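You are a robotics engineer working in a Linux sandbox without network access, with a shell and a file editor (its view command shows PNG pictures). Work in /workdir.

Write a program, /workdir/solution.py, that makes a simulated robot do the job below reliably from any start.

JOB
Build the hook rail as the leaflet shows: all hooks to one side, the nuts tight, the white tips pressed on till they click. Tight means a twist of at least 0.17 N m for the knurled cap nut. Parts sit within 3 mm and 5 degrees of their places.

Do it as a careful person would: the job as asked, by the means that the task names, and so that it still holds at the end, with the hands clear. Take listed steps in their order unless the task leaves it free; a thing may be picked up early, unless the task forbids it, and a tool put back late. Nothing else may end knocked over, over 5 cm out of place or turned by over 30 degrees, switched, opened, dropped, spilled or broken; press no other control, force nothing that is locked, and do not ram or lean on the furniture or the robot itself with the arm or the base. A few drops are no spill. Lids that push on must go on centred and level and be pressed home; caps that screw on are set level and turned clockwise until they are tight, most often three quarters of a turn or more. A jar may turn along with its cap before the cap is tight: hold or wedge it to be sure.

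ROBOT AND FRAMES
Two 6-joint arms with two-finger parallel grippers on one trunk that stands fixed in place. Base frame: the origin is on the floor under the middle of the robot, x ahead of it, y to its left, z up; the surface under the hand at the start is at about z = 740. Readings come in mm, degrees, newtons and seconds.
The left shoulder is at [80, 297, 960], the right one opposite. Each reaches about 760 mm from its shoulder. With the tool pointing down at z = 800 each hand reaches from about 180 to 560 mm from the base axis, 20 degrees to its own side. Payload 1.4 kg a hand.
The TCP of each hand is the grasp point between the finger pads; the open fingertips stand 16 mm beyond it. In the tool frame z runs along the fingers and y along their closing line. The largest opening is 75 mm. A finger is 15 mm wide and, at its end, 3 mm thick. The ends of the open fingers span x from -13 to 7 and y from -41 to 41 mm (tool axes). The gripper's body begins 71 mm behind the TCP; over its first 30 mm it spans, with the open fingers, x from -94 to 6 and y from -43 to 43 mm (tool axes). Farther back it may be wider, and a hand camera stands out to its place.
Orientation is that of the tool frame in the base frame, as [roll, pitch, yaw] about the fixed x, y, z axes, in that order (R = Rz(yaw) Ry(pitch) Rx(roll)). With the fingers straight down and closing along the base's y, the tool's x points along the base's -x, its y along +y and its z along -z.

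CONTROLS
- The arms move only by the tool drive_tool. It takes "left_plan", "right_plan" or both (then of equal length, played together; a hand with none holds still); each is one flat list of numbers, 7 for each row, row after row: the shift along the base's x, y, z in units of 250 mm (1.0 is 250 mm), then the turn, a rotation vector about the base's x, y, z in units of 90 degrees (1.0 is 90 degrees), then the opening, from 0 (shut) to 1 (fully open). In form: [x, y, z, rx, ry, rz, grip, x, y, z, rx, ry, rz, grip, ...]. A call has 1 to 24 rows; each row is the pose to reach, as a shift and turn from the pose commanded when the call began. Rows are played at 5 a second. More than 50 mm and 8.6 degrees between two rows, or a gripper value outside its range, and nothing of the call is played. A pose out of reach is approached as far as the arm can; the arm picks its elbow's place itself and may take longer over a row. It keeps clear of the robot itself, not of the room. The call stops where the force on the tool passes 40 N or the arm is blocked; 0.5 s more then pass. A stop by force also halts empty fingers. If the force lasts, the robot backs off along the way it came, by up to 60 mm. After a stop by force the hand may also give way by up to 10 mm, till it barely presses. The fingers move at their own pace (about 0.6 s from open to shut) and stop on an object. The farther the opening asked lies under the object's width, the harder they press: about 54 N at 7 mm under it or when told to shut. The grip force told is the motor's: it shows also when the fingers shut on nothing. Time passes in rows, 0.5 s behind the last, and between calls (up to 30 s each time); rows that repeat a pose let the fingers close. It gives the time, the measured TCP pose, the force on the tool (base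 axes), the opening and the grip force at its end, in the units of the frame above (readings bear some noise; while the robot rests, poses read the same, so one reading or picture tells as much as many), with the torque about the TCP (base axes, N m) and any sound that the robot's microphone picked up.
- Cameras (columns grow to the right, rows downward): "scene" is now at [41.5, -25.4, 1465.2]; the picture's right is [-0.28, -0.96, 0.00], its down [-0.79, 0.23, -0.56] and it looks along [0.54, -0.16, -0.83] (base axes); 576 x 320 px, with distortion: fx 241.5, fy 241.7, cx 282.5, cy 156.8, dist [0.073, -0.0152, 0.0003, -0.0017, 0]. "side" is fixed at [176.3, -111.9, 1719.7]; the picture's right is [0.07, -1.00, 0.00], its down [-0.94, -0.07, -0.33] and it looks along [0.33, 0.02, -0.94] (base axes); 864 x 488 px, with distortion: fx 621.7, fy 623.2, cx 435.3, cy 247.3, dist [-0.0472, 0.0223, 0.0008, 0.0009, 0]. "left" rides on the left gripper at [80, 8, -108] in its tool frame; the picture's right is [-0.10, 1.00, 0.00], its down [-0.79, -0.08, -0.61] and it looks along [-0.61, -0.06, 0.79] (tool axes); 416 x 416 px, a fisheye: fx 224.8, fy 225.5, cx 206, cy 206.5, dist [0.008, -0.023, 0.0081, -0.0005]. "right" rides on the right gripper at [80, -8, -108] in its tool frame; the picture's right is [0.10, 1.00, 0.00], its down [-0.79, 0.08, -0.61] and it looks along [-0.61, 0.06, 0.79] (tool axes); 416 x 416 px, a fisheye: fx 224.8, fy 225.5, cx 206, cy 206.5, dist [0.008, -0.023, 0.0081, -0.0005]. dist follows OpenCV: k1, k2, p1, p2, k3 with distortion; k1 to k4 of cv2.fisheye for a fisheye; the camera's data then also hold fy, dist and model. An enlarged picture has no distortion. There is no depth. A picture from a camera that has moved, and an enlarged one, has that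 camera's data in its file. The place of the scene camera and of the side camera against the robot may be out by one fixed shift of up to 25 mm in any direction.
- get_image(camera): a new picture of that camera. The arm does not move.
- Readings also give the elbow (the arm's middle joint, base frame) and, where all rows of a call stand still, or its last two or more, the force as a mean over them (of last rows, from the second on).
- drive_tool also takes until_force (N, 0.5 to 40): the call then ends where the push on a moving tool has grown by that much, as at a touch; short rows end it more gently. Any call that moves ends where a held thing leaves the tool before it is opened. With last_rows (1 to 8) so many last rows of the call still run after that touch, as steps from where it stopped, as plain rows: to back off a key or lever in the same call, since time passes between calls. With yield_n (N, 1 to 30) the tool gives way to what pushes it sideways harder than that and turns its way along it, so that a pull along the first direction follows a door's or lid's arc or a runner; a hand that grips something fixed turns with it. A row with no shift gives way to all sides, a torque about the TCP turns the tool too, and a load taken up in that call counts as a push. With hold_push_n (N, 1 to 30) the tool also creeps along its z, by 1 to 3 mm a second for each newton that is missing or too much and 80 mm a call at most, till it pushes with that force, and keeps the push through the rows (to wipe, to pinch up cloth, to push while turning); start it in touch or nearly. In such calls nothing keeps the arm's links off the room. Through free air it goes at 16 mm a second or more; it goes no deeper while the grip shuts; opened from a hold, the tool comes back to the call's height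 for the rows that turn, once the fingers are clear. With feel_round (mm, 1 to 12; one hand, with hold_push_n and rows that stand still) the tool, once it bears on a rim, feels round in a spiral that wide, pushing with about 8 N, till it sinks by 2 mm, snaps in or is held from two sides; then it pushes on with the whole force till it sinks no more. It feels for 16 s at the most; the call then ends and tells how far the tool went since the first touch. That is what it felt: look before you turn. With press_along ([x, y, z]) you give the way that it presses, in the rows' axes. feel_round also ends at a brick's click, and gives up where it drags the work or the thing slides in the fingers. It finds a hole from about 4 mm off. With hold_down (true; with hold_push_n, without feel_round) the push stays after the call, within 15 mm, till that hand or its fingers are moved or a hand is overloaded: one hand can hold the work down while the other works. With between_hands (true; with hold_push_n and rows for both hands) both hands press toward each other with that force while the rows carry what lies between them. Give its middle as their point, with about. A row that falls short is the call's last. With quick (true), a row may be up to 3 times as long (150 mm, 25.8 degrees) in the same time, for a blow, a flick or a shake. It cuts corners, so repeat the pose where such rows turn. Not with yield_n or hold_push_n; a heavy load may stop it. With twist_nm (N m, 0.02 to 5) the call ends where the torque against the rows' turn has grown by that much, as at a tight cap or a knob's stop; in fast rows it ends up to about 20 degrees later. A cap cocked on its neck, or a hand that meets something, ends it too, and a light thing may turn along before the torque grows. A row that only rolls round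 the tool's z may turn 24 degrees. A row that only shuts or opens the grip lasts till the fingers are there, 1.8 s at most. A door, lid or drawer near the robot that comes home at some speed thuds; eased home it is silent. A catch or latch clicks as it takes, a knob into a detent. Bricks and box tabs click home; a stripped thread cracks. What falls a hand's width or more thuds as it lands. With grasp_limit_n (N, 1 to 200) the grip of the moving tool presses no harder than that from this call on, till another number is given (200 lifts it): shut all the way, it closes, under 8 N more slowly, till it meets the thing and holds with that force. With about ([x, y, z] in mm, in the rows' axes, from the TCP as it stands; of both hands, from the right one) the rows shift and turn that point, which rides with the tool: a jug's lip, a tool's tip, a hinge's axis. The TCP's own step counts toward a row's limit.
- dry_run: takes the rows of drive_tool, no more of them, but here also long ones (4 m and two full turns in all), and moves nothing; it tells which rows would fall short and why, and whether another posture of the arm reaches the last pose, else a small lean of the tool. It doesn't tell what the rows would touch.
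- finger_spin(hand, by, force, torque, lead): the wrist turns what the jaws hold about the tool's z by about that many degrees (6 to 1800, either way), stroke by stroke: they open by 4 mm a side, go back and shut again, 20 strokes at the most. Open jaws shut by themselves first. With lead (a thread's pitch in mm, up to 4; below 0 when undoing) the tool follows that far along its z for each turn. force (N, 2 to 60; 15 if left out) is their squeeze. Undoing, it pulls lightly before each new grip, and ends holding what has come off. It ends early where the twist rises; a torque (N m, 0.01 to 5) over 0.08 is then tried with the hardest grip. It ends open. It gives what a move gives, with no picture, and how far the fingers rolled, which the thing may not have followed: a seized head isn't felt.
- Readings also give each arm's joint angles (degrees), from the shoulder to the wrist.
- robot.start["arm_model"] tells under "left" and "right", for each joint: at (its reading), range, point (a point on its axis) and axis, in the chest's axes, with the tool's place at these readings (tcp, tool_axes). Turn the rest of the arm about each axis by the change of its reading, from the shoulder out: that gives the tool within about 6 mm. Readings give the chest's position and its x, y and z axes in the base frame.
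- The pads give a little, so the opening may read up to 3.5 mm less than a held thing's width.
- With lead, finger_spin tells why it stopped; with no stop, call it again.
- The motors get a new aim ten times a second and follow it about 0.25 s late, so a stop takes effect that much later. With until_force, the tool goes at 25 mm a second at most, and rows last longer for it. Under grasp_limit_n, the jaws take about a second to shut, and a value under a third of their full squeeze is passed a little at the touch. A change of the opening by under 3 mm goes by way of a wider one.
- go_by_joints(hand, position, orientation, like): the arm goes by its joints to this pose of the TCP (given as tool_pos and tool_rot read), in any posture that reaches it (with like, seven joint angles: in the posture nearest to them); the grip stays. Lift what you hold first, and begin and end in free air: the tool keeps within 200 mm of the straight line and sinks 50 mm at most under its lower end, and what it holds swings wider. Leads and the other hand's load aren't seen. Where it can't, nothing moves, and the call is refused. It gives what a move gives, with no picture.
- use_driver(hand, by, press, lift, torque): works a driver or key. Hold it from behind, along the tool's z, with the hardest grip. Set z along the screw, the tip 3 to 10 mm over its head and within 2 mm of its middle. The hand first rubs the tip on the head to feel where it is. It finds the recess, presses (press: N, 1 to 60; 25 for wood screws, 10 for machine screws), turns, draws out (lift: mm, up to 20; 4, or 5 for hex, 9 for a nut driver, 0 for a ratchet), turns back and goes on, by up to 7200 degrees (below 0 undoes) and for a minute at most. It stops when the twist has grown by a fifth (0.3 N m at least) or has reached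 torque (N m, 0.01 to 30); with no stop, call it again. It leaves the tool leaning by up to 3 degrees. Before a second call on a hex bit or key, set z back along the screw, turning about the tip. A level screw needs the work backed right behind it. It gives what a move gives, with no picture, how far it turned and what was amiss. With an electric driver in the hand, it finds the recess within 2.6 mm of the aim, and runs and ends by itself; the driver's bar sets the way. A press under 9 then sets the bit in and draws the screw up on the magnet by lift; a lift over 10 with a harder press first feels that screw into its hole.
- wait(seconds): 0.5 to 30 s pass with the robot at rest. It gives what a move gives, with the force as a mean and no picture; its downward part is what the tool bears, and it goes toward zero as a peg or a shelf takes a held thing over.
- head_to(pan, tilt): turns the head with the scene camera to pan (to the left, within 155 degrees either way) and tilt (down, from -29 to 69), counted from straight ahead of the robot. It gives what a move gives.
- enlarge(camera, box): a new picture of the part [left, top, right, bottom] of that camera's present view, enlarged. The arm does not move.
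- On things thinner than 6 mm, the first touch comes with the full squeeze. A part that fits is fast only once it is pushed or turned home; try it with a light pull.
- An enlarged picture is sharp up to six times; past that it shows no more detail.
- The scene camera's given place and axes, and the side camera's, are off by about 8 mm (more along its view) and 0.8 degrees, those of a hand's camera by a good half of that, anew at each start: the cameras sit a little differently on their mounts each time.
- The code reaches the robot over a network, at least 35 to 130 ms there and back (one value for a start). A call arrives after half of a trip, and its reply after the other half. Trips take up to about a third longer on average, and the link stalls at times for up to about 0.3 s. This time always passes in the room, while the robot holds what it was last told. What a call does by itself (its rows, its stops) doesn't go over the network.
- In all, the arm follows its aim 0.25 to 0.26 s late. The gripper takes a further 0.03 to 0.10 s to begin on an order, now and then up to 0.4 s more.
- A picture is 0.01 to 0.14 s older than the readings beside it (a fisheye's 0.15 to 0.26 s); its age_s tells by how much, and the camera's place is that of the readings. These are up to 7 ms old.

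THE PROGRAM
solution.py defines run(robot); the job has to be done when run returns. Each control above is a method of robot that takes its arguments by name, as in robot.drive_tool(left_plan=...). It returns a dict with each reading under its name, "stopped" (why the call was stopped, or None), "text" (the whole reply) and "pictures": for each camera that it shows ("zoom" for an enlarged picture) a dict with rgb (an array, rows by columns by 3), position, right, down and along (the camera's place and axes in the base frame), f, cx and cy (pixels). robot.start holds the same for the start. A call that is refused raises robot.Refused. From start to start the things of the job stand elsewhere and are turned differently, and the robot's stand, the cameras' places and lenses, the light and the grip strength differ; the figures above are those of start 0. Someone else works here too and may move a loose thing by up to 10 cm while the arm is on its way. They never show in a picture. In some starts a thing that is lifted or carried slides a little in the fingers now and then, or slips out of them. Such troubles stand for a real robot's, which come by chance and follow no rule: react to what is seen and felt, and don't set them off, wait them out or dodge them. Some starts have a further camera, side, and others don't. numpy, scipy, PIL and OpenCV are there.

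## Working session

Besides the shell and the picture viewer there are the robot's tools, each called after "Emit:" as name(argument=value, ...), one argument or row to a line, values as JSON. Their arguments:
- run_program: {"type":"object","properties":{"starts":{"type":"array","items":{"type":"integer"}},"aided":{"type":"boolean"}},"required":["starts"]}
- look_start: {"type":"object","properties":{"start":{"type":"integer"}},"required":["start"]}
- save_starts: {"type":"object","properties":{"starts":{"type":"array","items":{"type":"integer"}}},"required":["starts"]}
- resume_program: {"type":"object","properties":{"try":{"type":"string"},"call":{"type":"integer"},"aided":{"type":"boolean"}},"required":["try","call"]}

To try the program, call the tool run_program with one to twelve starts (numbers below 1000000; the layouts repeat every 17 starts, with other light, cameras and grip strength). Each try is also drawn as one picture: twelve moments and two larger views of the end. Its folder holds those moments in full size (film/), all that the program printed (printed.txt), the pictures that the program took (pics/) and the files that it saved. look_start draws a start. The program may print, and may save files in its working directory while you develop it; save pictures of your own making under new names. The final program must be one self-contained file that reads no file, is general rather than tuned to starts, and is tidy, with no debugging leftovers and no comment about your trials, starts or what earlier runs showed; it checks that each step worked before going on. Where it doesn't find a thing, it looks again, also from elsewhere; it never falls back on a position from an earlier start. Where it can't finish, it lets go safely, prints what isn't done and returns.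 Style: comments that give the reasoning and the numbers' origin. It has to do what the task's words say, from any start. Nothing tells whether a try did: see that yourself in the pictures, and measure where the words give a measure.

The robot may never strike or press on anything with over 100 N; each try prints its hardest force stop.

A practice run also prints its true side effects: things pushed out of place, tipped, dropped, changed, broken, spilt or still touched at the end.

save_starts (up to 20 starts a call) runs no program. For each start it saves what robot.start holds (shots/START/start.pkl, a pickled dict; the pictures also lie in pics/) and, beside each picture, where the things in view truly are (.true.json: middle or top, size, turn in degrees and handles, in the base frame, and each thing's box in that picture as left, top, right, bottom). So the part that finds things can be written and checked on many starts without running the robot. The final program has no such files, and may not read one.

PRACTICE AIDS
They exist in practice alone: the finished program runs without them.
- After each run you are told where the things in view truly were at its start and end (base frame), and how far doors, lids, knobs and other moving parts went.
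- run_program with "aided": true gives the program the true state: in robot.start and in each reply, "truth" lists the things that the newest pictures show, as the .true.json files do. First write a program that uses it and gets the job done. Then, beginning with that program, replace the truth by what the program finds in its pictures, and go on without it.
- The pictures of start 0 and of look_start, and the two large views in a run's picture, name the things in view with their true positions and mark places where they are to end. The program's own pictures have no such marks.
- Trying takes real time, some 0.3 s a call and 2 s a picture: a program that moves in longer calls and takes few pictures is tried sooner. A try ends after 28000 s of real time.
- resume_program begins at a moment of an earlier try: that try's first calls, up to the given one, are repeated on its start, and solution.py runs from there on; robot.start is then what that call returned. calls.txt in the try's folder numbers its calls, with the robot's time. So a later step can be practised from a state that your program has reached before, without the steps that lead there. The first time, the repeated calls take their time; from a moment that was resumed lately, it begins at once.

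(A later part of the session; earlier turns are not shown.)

```bash
cd /workdir && ls && cat build.sh && wc -l src/* dev/*
```

```text
__pycache__
build.sh
bund.py
dev
dev0.py
kin0.py
lay.py
ld.py
lib.py
mont.py
pics
runs
shots
solution.py
src
src_022
start0
stats.py
sub.py
t.py
t2.py
t3.py
t4.py
tplan.py
vis0.py
#!/bin/bash
# build.sh [dev file]: src/*.py (+ dev main) -> solution.py
cd /workdir; cat src/*.py $@ > solution.py; python3 -m py_compile solution.py
   115 src/10_kin.py
   216 src/15_shapes.py
    55 src/20_view.py
   152 src/25_fit.py
   146 src/30_survey.py
   267 src/40_arm.py
   169 src/50_plan.py
   240 src/60_job.py
   312 src/70_build.py
    47 dev/00_log.py
    33 dev/collect1.py
    17 dev/e1.py
    16 dev/e2.py
    23 dev/e3.py
    35 dev/e4.py
    12 dev/e5.py
    57 dev/e6.py
     6 dev/main.py
  1918 total
```

```bash
cd /workdir && cat src/10_kin.py src/15_shapes.py
```

```text
import copy
import functools
import itertools

import numpy as np
import cv2
from scipy.spatial import ConvexHull
from scipy.optimize import least_squares
from scipy.spatial.transform import Rotation

# ---------------------------------------------------------------- geometry
# All lengths are in mm, all angles in degrees.

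UP = np.array([0.0, 0.0, 1.0])
DOWN = np.diag([-1.0, 1.0, -1.0])    # tool axes: fingers down, camera toward the robot
TABLE = 740.0                        # the calibration makes this the table's height


def unit(v):
    return v / np.maximum(np.linalg.norm(v, axis=-1, keepdims=True), 1e-9)


def norm(v):
    return np.linalg.norm(v, axis=-1)


def wrap(angle, period=360.0):
    return (angle + period / 2) % period - period / 2


def heading(v):
    return np.degrees(np.arctan2(v[..., 1], v[..., 0]))


def flat(angle):
    """Level unit vector with this heading."""
    a = np.radians(angle)
    return np.stack([np.cos(a), np.sin(a), 0 * a], -1)


def turn(axis, angle):
    """Rotation about x (0), y (1) or z (2); takes arrays of angles too."""
    a = np.radians(np.asarray(angle, float))
    i, j = (axis + 1) % 3, (axis + 2) % 3
    m = np.zeros(a.shape + (3, 3))
    m[..., axis, axis] = 1
    m[..., i, i] = m[..., j, j] = np.cos(a)
    m[..., j, i] = np.sin(a)
    m[..., i, j] = -np.sin(a)
    return m


def from_rotvec(v):
    return Rotation.from_rotvec(v, degrees=True).as_matrix()


def to_rotvec(m):
    return Rotation.from_matrix(m).as_rotvec(degrees=True)


def between(origin, end, step, angle):
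    """Poses from the origin straight to the end, at most `step` and `angle` apart."""
    shift, swing = end[0] - origin[0], to_rotvec(end[1] @ origin[1].T)
    count = int(max(1, np.ceil(norm(shift) / step), np.ceil(norm(swing) / angle)))
    return [(origin[0] + shift * s, from_rotvec(swing * s) @ origin[1]) for s in np.arange(1, count + 1) / count]


def attitude(yaw, tilt=0.0, roll=0.0):
    """Tool axes. yaw: where the camera looks; tilt swings the fingers that way,
    about their closing line; roll lifts one end of the closing line."""
    return turn(2, yaw) @ turn(0, roll) @ turn(1, -np.asarray(tilt, float)) @ DOWN


# ---------------------------------------------------------------- kinematics
# Link lengths as robot.start["arm_model"] gives them; both arms are alike.

SHOULDER_OUT, UPPER_ARM, FOREARM = 20.0, 264.0, float(np.hypot(245, 60))
FOREARM_KINK = float(np.degrees(np.arctan2(60, 245)))
WRIST_LINK = 74.0
WRIST_TO_TCP = np.array([44.0, 0.0, 166.3])      # tool axes
# Joint ranges: pan, shoulder, elbow, wrist pitch, wrist yaw (0 = straight), roll.
# The elbow stays bent: a stretched arm reads its joints' friction as a force of 40 N.
JOINT_LOW = np.array([-120.0, -60.0, FOREARM_KINK + 14, -88.0, -88.0, -118.0])
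JOINT_HIGH = np.array([120.0, 118.0, 165.0, 88.0, 88.0, 118.0])


def forward(q):
    """TCP position (from the top of the pan axis) and tool axes for joint angles q."""
    upper = np.radians(q[..., 1])
    fore = np.radians(q[..., 1] + q[..., 2] - FOREARM_KINK)
    pitch = q[..., 1] + q[..., 2] + q[..., 3]
    link = np.radians(pitch)
    out = SHOULDER_OUT + UPPER_ARM * np.sin(upper) + FOREARM * np.sin(fore) + WRIST_LINK * np.sin(link)
    up = UPPER_ARM * np.cos(upper) + FOREARM * np.cos(fore) + WRIST_LINK * np.cos(link)
    axes = turn(2, q[..., 0]) @ turn(1, pitch - 180) @ turn(0, q[..., 4]) @ turn(2, q[..., 5]) @ DOWN
    return flat(q[..., 0]) * out[..., None] + UP * up[..., None] + axes @ WRIST_TO_TCP, axes


def inverse(pos, axes):
    """Joint angles, elbow up. Out of reach, the elbow comes out under its lower end."""
    wrist = pos - axes @ WRIST_TO_TCP
    pan = heading(wrist)
    local = turn(2, -pan) @ axes
    pitch = np.degrees(np.arctan2(local[..., 0, 2], local[..., 2, 2])) % 360
    yaw = np.degrees(np.arcsin(np.clip(local[..., 1, 2], -1, 1)))
    rest = turn(0, -yaw) @ turn(1, 180 - pitch) @ local @ DOWN
    out = norm(wrist[..., :2]) - SHOULDER_OUT - WRIST_LINK * np.sin(np.radians(pitch))
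    up = wrist[..., 2] - WRIST_LINK * np.cos(np.radians(pitch))
    cos_bend = (out ** 2 + up ** 2 - UPPER_ARM ** 2 - FOREARM ** 2) / (2 * UPPER_ARM * FOREARM)
    bend = np.arccos(np.clip(cos_bend, -1, 1))
    shoulder = np.degrees(np.arctan2(out, up)
                          - np.arctan2(FOREARM * np.sin(bend), UPPER_ARM + FOREARM * np.cos(bend)))
    elbow = np.degrees(bend) + FOREARM_KINK - 100 * np.maximum(cos_bend - 1, 0)
    return np.stack([pan, shoulder, elbow, pitch - shoulder - elbow, yaw, heading(rest[..., 0])], -1)



# ---------------------------------------------------------------- shapes
# Every thing is a few convex solids. They give the edges to look for in a picture,
# tell what hides what, and tell how near the hand would come.

def segment(start, end, step):
    """Points along a straight edge, each followed by the edge's direction."""
    count = max(1, int(round(norm(end - start) / step)))
    points = start + np.outer((np.arange(count) + 0.5) / count, end - start)
    return np.c_[points, np.tile(unit(end - start), (count, 1))]


def circle(radius, height, step):
    around = np.linspace(0, 360, max(8, int(2 * np.pi * radius / step)), endpoint=False)
    return np.c_[flat(around) * radius + UP * height, flat(around + 90)]


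class Lathe:
    """A turned solid: (radius, height) pairs from its foot up, and the radii of the holes
    in its foot and top. On a smooth one only the outline shows, on the others every rim."""

    def __init__(self, profile, at=(0, 0, 0), bores=(0, 0), smooth=False):
        self.radii, self.heights = np.array(profile, float).T
        self.at, self.bores, self.smooth = np.array(at, float), bores, smooth

    def gap(self, points):
        local = points - self.at
        z = local[..., 2]
        return np.maximum(norm(local[..., :2]) - np.interp(z, self.heights, self.radii),
                          np.maximum(self.heights[0] - z, z - self.heights[-1]))

    def edges(self, eye, step):
        eye = eye - self.at
        r, z = self.radii, self.heights
        # A face is seen where the cosine of the angle from the eye's side exceeds its limit.
        limits = (r[:-1] - (z[:-1] - eye[2]) * np.diff(r) / np.diff(z)) / norm(eye[:2])
        limits = np.r_[2 * np.sign(eye[2] - z[0]), limits, 2 * np.sign(z[-1] - eye[2])]
        found = [circle(bore, height, step) for bore, height in zip(self.bores, z[[0, -1]]) if bore]
        for i in range(len(r)):
            rim = circle(r[i], z[i], step)
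            cosine = rim[:, :2] @ unit(eye[:2]) / r[i]
            below, above = cosine > limits[i], cosine > limits[i + 1]
            found.append(rim[below ^ above if self.smooth else below | above])
            if abs(limits[i + 1]) < 1:
                for way in flat(heading(eye) + np.degrees(np.arccos(limits[i + 1])) * np.array([-1, 1])):
                    found.append(segment(way * r[i] + UP * z[i], way * r[i + 1] + UP * z[i + 1], step))
        return np.concatenate(found) + np.r_[self.at, 0, 0, 0]


class Hull:
    """The convex solid round these corners."""

    def __init__(self, corners):
        self.hull = ConvexHull(corners)
        self.corners, self.planes = self.hull.points, self.hull.equations

    def creases(self):
        faces = self.hull.simplices
        return [self.corners[np.intersect1d(faces[a], faces[b])] for a, others in enumerate(self.hull.neighbors)
                for b in others if a < b and self.planes[a, :3] @ self.planes[b, :3] < 0.99]

    def gap(self, points):
        return (points @ self.planes[:, :3].T + self.planes[:, 3]).max(-1)

    def edges(self, eye, step):
        return np.concatenate([segment(a, b, step) for a, b in self.creases])


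class Drilled:
    """A flat solid with upright holes through it."""

    def __init__(self, solid, places, radius):
        self.solid, self.places, self.radius = solid, places, radius

    def gap(self, points):
        to_hole = norm(points[..., None, :2] - self.places[:, :2]).min(-1)
        return np.maximum(self.solid.gap(points), self.radius - to_hole)

    def edges(self, eye, step):
        # The rims are drawn closer than the long edges, since they alone tell the lengthwise place.
        rims = [circle(self.radius, z, step / 2) + np.r_[place, 0, 0, 0]
                for z in np.unique(self.solid.corners[:, 2]) for place in self.places]
        return np.concatenate([self.solid.edges(eye, step)] + rims)


class Posed:
    """A solid that is turned and shifted."""

    def __init__(self, solid, pos, axes):
        self.solid, self.pos, self.axes = solid, np.array(pos, float), axes

    def gap(self, points):
        return self.solid.gap((points - self.pos) @ self.axes)

    def edges(self, eye, step):
        found = self.solid.edges((eye - self.pos) @ self.axes, step)
        return np.c_[found[:, :3] @ self.axes.T + self.pos, found[:, 3:] @ self.axes.T]


def block(xs, ys, zs):
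    return Hull([(x, y, z) for x in xs for y in ys for z in zs])


def fingers(opening, length):
    """The last `length` mm of both fingers, in tool axes. As the hand's camera shows them,
    they are straight on its side, and widen and thicken evenly from a flat end."""
    return [Hull([(x, side * ((opening + PAD_GIVE) / 2 + y), FINGERTIP - back) for back in (0, length)
                  for x in (7, -4.2 - 0.9 * back) for y in (0, 2.75 + 0.173 * back)]) for side in (-1, 1)]


# The parts' sizes, measured in enlarged pictures. A part's origin is in the middle of
# its foot (a hook's: under its hub); a hook's prong lies along x, the rail along y.
FINGERTIP = 16.0
PAD_GIVE = 1.3           # the opening reads this much under the gap between the fingers
PAD = np.array([(x, 0, FINGERTIP - back) for back in np.arange(0, 12, 0.5)
                for x in np.linspace(7, -4.2 - 0.9 * back, 24)])      # points all over a pad's end
STUD_PLACES = np.outer([127.5, 42.5, -42.5, -127.5], [0, 1, 0])
STUD_TOP = 56.0
PRONG = np.array([47.0, 0.0, 0.0])
PRONG_TOP, HUB_TOP = 40.0, 16.0


def stud(at):
    return [Lathe([(4, 8), (4, 39)], at, smooth=True), Lathe([(4, 38.7), (4, 54.4), (2.9, STUD_TOP)], at)]


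def cap_nut(at):
    return [Lathe([(10.7, 0), (10.9, 15.3)], at, (4.6, 0), smooth=True), Lathe([(10.9, 16.6), (8, 21.6), (7.3, 22)], at)]


SHAPES = {
    "stud": stud((0, 0, 0)),
    "plate": [block((-30, 30), (-170, 170), (0, 8))] + [solid for at in STUD_PLACES for solid in stud(at)],
    "bar": [Drilled(block((-15, 15), (-170, 170), (0, 6)), STUD_PLACES, 4.7)],
    "spacer": [Lathe([(10, 0), (10, 16)], bores=(5.6, 5.6))],
    "nut": cap_nut((0, 0, 0)),
    "tip": [Lathe([(7.5, 0), (7.5, 12.6), (6.1, 14.6), (4, 16)], bores=(4.2, 0), smooth=True)],
    "hook": [Posed(Lathe([(3.5, 8), (3.5, PRONG[0])], smooth=True), (0, 0, 9.8), turn(1, 90)),
             Lathe([(3.5, 9.8), (3.5, 38.8), (2.4, PRONG_TOP)], PRONG),
             Lathe([(10, 4), (10, 15), (9, 16)], bores=(4.6, 4.6))]
            + [block((side * inner, side * 19), (-11, 11), zs)
               for side in (-1, 1) for inner, zs in ((5.5, (4, 8)), (15.5, (0, 4)))],
}

# How a dropped part can come to rest, from its convex hull and centre of mass. In the part's
# own axes: what points down, the line to grip along and the point to grip at; then that
# point's height. The shape is built over that point, with y as the line and its top toward x.
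RESTS = {
    "lying spacer": ((1, 0, 0), (0, 1, 0), (0, 0, 10), 9.7),
    "lying nut": ((1, 0, 0), (0, 1, 0), (0, 0, 11), 10.8),
    "lying tip": ((1, 0, 0), (0, 1, 0), (0, 0, 9), 7.4),
    "left-lying hook": ((0, 0.98, 0.21), (-1, 0, 0), (0, -8, 5), 19.4),
    "right-lying hook": ((0, -0.98, 0.21), (1, 0, 0), (0, 8, 5), 19.4),
    "upturned nut": ((0, 0, 1), (0, 1, 0), (0, 0, 8), 14.0),
    "upturned tip": ((0, 0, 1), (0, 1, 0), (0, 0, 6), 10.0),
    "upturned hook": ((-0.41, 0, 0.91), (0, 1, 0), (0, 0, 8), 11.0),
}


def fallen(kind, down, line, point, height):
    up = -unit(np.array(down, float))
    axes = np.array([np.cross(line, up), line, up])
    return [Posed(solid, UP * height - axes @ point, axes) for solid in SHAPES[kind]]


SHAPES.update({name: fallen(name.split()[-1], *rest) for name, rest in RESTS.items()})
SIGHT_STEPS = np.r_[0.5, 1, 2, 3, 4.5, 6:30:2, 30:100:4, 100:200:8]      # along a line of sight


class Thing:
    """Solids with a pose: a part, the fingers, or something in the way."""

    def __init__(self, kind, pos, axes=np.eye(3), solids=None):
        self.kind, self.pos, self.axes = kind, np.array(pos, float), axes
        self.solids = SHAPES[kind] if solids is None else solids
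        self.match = 0.0

    def at(self, pos, axes=None):
        return Thing(self.kind, pos, self.axes if axes is None else axes, self.solids)

    def seen_from(self, pos, axes):
        """The same thing in the frame with this pose."""
        return self.at((self.pos - pos) @ axes, axes.T @ self.axes)

    def carried_by(self, pos, axes):
        return self.at(pos + axes @ self.pos, axes @ self.axes)

    def world(self, points):
        return points @ self.axes.T + self.pos

    def gap(self, points):
        """About how far these points are from it; below 0 inside."""
        local = (points - self.pos) @ self.axes
        return functools.reduce(np.minimum, (solid.gap(local) for solid in self.solids))

    @property
    def yaw(self):
        return heading(self.axes[:, 0])

    def skin(self):
        """Points along its edges, close enough that no finger fits between them."""
        above = np.array([1.0, 0, 2000])
        return self.world(np.concatenate([solid.edges(above, 5.0)[:, :3] for solid in self.solids]))

    def edges(self, eye, step, cover=()):
        """Points on the edges that show from there, and the edges' directions."""
        found = np.concatenate([solid.edges((eye - self.pos) @ self.axes, step) for solid in self.solids])
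        points = self.world(found[:, :3])
        rays = points[:, None] + unit(eye - points)[:, None] * SIGHT_STEPS[:, None]
        seen = self.gap(rays).min(1) > -0.15
        for other in cover:
            seen &= other.gap(rays).min(1) > 0.7
        return points[seen], found[seen, 3:] @ self.axes.T
```

```bash
cd /workdir && cat src/20_view.py src/25_fit.py
```

```text
# ---------------------------------------------------------------- pictures

class View:
    """A picture, its lens, and where its camera stood (axes: right, down, along)."""

    def __init__(self, picture):
        self.rgb = np.asarray(picture["rgb"])
        self.size = np.array(self.rgb.shape[1::-1])
        u, _, vt = np.linalg.svd(np.array([picture["right"], picture["down"], picture["along"]]).T)
        self.axes, self.pos = u @ vt, np.array(picture["position"], float)
        self.focal = np.array([picture["f"], picture.get("fy", picture["f"])], float)
        self.centre = np.array([picture["cx"], picture["cy"]], float)
        self.dist = picture.get("dist")
        self.fisheye = picture.get("model") == "fisheye"
        self.joints = self.tool = None            # a hand's picture: see Arm.place

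    def pixels(self, points):
        seen = (points - self.pos) @ self.axes
        if self.fisheye:
            side = np.maximum(norm(seen[..., :2]), 1e-9)
            a = np.arctan2(side, seen[..., 2])
            bent = a * (1 + sum(k * a ** (2 * i + 2) for i, k in enumerate(self.dist)))
            xy = seen[..., :2] * (bent / side)[..., None]
        else:
            xy = seen[..., :2] / np.maximum(seen[..., 2:], 1e-3)
            if self.dist is not None:
                r2 = np.minimum((xy ** 2).sum(-1, keepdims=True), 3.0)
                xy = xy * (1 + self.dist[0] * r2 + self.dist[1] * r2 ** 2)
        return xy * self.focal + self.centre

    def shows(self, pixels, border=2):
        inside = ((pixels >= border) & (pixels <= self.size - 1 - border)).all(-1)
        if self.fisheye:                          # the corners lie outside the lens's circle
            inside &= norm(pixels - self.centre) < 0.56 * self.size[0]
        return inside

    def box(self, points, least):
        """The box for enlarge that holds these points, at least that wide."""
        px = self.pixels(points)
        shape = self.size / self.size[0]
        width = min(max(least, *((px.max(0) - px.min(0)) / shape)), self.size[0])
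        half = width * shape / 2
        middle = np.clip((px.max(0) + px.min(0)) / 2, half, self.size - half)
        return [int(round(v)) for v in (*(middle - half), *(middle + half))]


    def crop(self, points, margin):
        """The part that shows these points and that many pixels around them."""
        px = self.pixels(np.atleast_2d(points))
        low = np.clip(px.min(0) - margin, 0, self.size - 8).astype(int)
        high = np.clip(px.max(0) + margin, low + 8, self.size).astype(int)
        part = copy.copy(self)
        part.rgb, part.size, part.centre = self.rgb[low[1]:high[1], low[0]:high[0]], high - low, self.centre - low
        return part


# ---------------------------------------------------------------- fitting a shape to a picture

DIRECTIONS = 12          # edge directions told apart in the coarse search
CLEAR_EDGE = 0.12        # a step of this share of the brightness counts as a full edge
DARK = 25.0              # added to the brightness, so that grain in black doesn't count


def outline(view, thing, step, cover):
    """The thing's edge points within the picture, their pixels and unit normals."""
    points, ways = thing.edges(view.pos, step, cover)
    px = view.pixels(points)
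    along = unit(view.pixels(points + 0.05 * ways) - px)
    inside = view.shows(px, 3)
    return points[inside], px[inside], (along[:, ::-1] * [1, -1])[inside]


def motion(view, thing, points):
    """Pixels that these points move for each mm of shift and degree of turn of the thing."""
    moves = [np.broadcast_to(e, points.shape) for e in np.eye(3)]
    moves += [np.radians(np.cross(e, points - thing.pos)) for e in np.eye(3)]
    px = view.pixels(points)
    return np.stack([(view.pixels(points + 0.01 * m) - px) / 0.01 for m in moves], -1)


def edge_maps(view, shrink):
    """For each direction, how clearly an edge runs that way near each pixel (0 to 1)."""
    image = cv2.GaussianBlur(view.rgb.astype(np.float32), (0, 0), 0.4 + 0.6 * shrink)
    small = cv2.warpAffine(np.log(image + DARK), np.diag([1 / shrink] * 3)[:2], tuple((view.size / shrink).astype(int)))
    dy, dx = np.gradient(small, axis=(0, 1))
    xx, yy, xy = (dx * dx).mean(2), (dy * dy).mean(2), (dx * dy).mean(2)
    maps = []
    for a in np.arange(DIRECTIONS) * 2 * np.pi / DIRECTIONS:
        across = np.sqrt(np.maximum((xx - yy) * np.cos(a) + 2 * xy * np.sin(a), 0))
        maps.append(3 * across / (3 * across + CLEAR_EDGE))
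    return np.array(maps, np.float32)


def candidates(view, thing, reach, turns=(0,), grain=0.7, step=1.5, cover=(), level=True):
    """Slide the outline over the picture, up to `reach` mm and at each of these turns, and
    give the three places where it meets the most edges. With `level` the thing keeps its height."""
    middle = thing.edges(view.pos, 4 * step)[0].mean(0)
    rates = motion(view, thing, middle)[:, :3] * [1, 1, 0 if level else 1]
    scale = np.linalg.norm(rates, 2)
    shrink = max(1.0, grain * scale)
    half = int(np.ceil(reach * scale / shrink))
    maps = np.pad(edge_maps(view, shrink), ((0, 0), (half, half + 2), (half, half + 2)))
    grid = np.stack(np.meshgrid(*[np.arange(-half, half + 1)] * 2), -1) * shrink
    shifts = grid @ np.linalg.pinv(rates).T
    # Of two equal matches the nearer one is the likelier.
    favour = np.where(norm(shifts) <= reach, 1 - 0.1 * (norm(shifts) / reach) ** 2, 0)
    scores = np.zeros((len(turns),) + favour.shape, np.float32)
    for angle, total in zip(turns, scores):
        _, px, normals = outline(view, thing.at(thing.pos, turn(2, angle) @ thing.axes), step, cover)
        kinds = np.round(heading(normals) / 180 * DIRECTIONS).astype(int) % DIRECTIONS
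        for kind, (x, y) in zip(kinds, np.round(px / shrink).astype(int)):
            total += maps[kind, y:y + 2 * half + 1, x:x + 2 * half + 1]
        total *= favour / max(len(px), 1)
    found = []
    while not found or len(found) < 3 and scores.max() > 0.75 * found[0].match:
        best = np.unravel_index(scores.argmax(), scores.shape)
        shift = shifts[best[1:]] * (scores[best] > 0)
        found.append(thing.at(thing.pos + shift, turn(2, turns[best[0]]) @ thing.axes))
        found[-1].match = scores[best]
        scores[:, norm(shifts - shift) < 3 * grain] = 0
    return found


def search(*arguments, **options):
    return candidates(*arguments, **options)[0]


def find_edges(image, px, normals, reach):
    """Across each outline point, the offset in pixels of the best edge and its clearness."""
    offsets = np.arange(-np.ceil(reach) - 2, np.ceil(reach) + 2.1, 0.5)
    profile = 0
    for aside in (-2, 0, 2):
        at = px[:, None] + normals[:, None] * offsets[:, None] + aside * (normals[:, ::-1] * [1, -1])[:, None]
        profile += cv2.remap(image, at.astype(np.float32), None, cv2.INTER_LINEAR, borderMode=cv2.BORDER_REPLICATE) / 3
    steps = norm(profile[:, 4:] - profile[:, :-4]) / (norm(profile).mean(1, keepdims=True) + np.sqrt(3) * DARK)
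    before, here, after = steps[:, :-2], steps[:, 1:-1], steps[:, 2:]
    clear = np.where((here >= before) & (here > after), 2 * here / (2 * here + CLEAR_EDGE), 0)
    exact = offsets[3:-3] + 0.25 * (before - after) / np.minimum(before - 2 * here + after, -1e-9)
    pick = np.arange(len(px)), (clear * np.exp(-0.5 * (offsets[3:-3] / reach) ** 2 * 2)).argmax(1)
    return np.clip(exact[pick], -2 * reach, 2 * reach), clear[pick]


def refine(views, thing, spread, step=0.8, cover=(), prior=None):
    """Draw the outline onto the nearest edges. `spread` is how far the pose may differ
    from the prior one: three shifts and three turns. The result's `match` is the share
    of its outline that lies on a clear edge."""
    prior = prior or thing
    spread = np.array(spread, float) + 1e-4
    images = [cv2.GaussianBlur(view.rgb.astype(np.float32), (0, 0), 1.0) for view in views]
    for reach_mm, least in ((1.0, 3), (0.7, 2.5), (0.5, 2), (0.4, 1.5), (0.3, 1.5), (0.3, 1.5)):
        found = [np.zeros((0, 9))]
        for view, image in zip(views, images):
            points, px, normals = outline(view, thing, step, cover)
            if len(points):
                rates = np.einsum("ni,nij->nj", normals, motion(view, thing, points))
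                reach = max(reach_mm * norm(rates[:, :3]).mean(), least)
                found.append(np.c_[(*find_edges(image, px, normals, reach), np.full(len(px), reach), rates)])
        found = np.concatenate(found)
        if len(found) < 10:
            return thing.at(thing.pos)
        (offsets, clear, reach), rates = found[:, :3].T, found[:, 3:]
        drift = np.r_[thing.pos - prior.pos, to_rotvec(thing.axes @ prior.axes.T)]
        change = np.zeros(6)
        for _ in range(4):
            misses = (offsets - rates @ change) / reach
            # Neighbouring points err alike, so the outline counts as 50 readings to a pixel.
            weights = clear ** 2 / (1 + (2 * misses) ** 2) ** 2 * 50 / len(found)
            change = np.linalg.solve((rates.T * weights) @ rates + np.diag(spread ** -2.0),
                                     (rates.T * weights) @ offsets - drift / spread ** 2)
        thing = thing.at(thing.pos + change[:3], from_rotvec(change[3:]) @ thing.axes)
    thing.match = np.mean((clear > 0.35) & (np.abs(misses) < 0.7))
    thing.soft = np.mean(clear * np.exp(-(misses * reach) ** 2))
    return thing


def best_fit(view, thing, reach, spread, turns=(0,), cover=(), level=True):
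    """The thing as this picture shows it, within `reach` mm of where it is expected."""
    fits = [refine([view], rough, spread, cover=cover, prior=rough if reach > 8 else thing)
            for rough in candidates(view, thing, reach, turns, grain=0.5, cover=cover, level=level)]
    found = max(fits, key=lambda fit: fit.match)
    found.view = view
    return found


def sight_line(found):
    """From the camera to the middle of what it saw of a thing. A fit gets this
    direction right even where reflections make it miss the distance by 5 mm."""
    return unit(found.edges(found.view.pos, 3.0)[0].mean(0) - found.view.pos)


def raised(found, rise):
    """The pose that looks the same in its picture but lies that much higher."""
    ray = sight_line(found)
    return found.at(found.pos + ray * rise / ray[2])


def crossing(fits, height):
    """Where the lines of sight of several fits meet, at about this height. The doubts are
    0.4 mm across a line (gear play), 4 mm along it, and 1.5 mm in the height."""
    weight = np.outer(UP, UP) / 1.5 ** 2
    total = weight @ UP * height
    for found in fits:
        ray = sight_line(found)
        own = np.eye(3) / 0.4 ** 2 + np.outer(ray, ray) * (1 / 4 ** 2 - 1 / 0.4 ** 2)
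        weight, total = weight + own, total + own @ found.pos
    return fits[-1].at(np.linalg.solve(weight, total))
```

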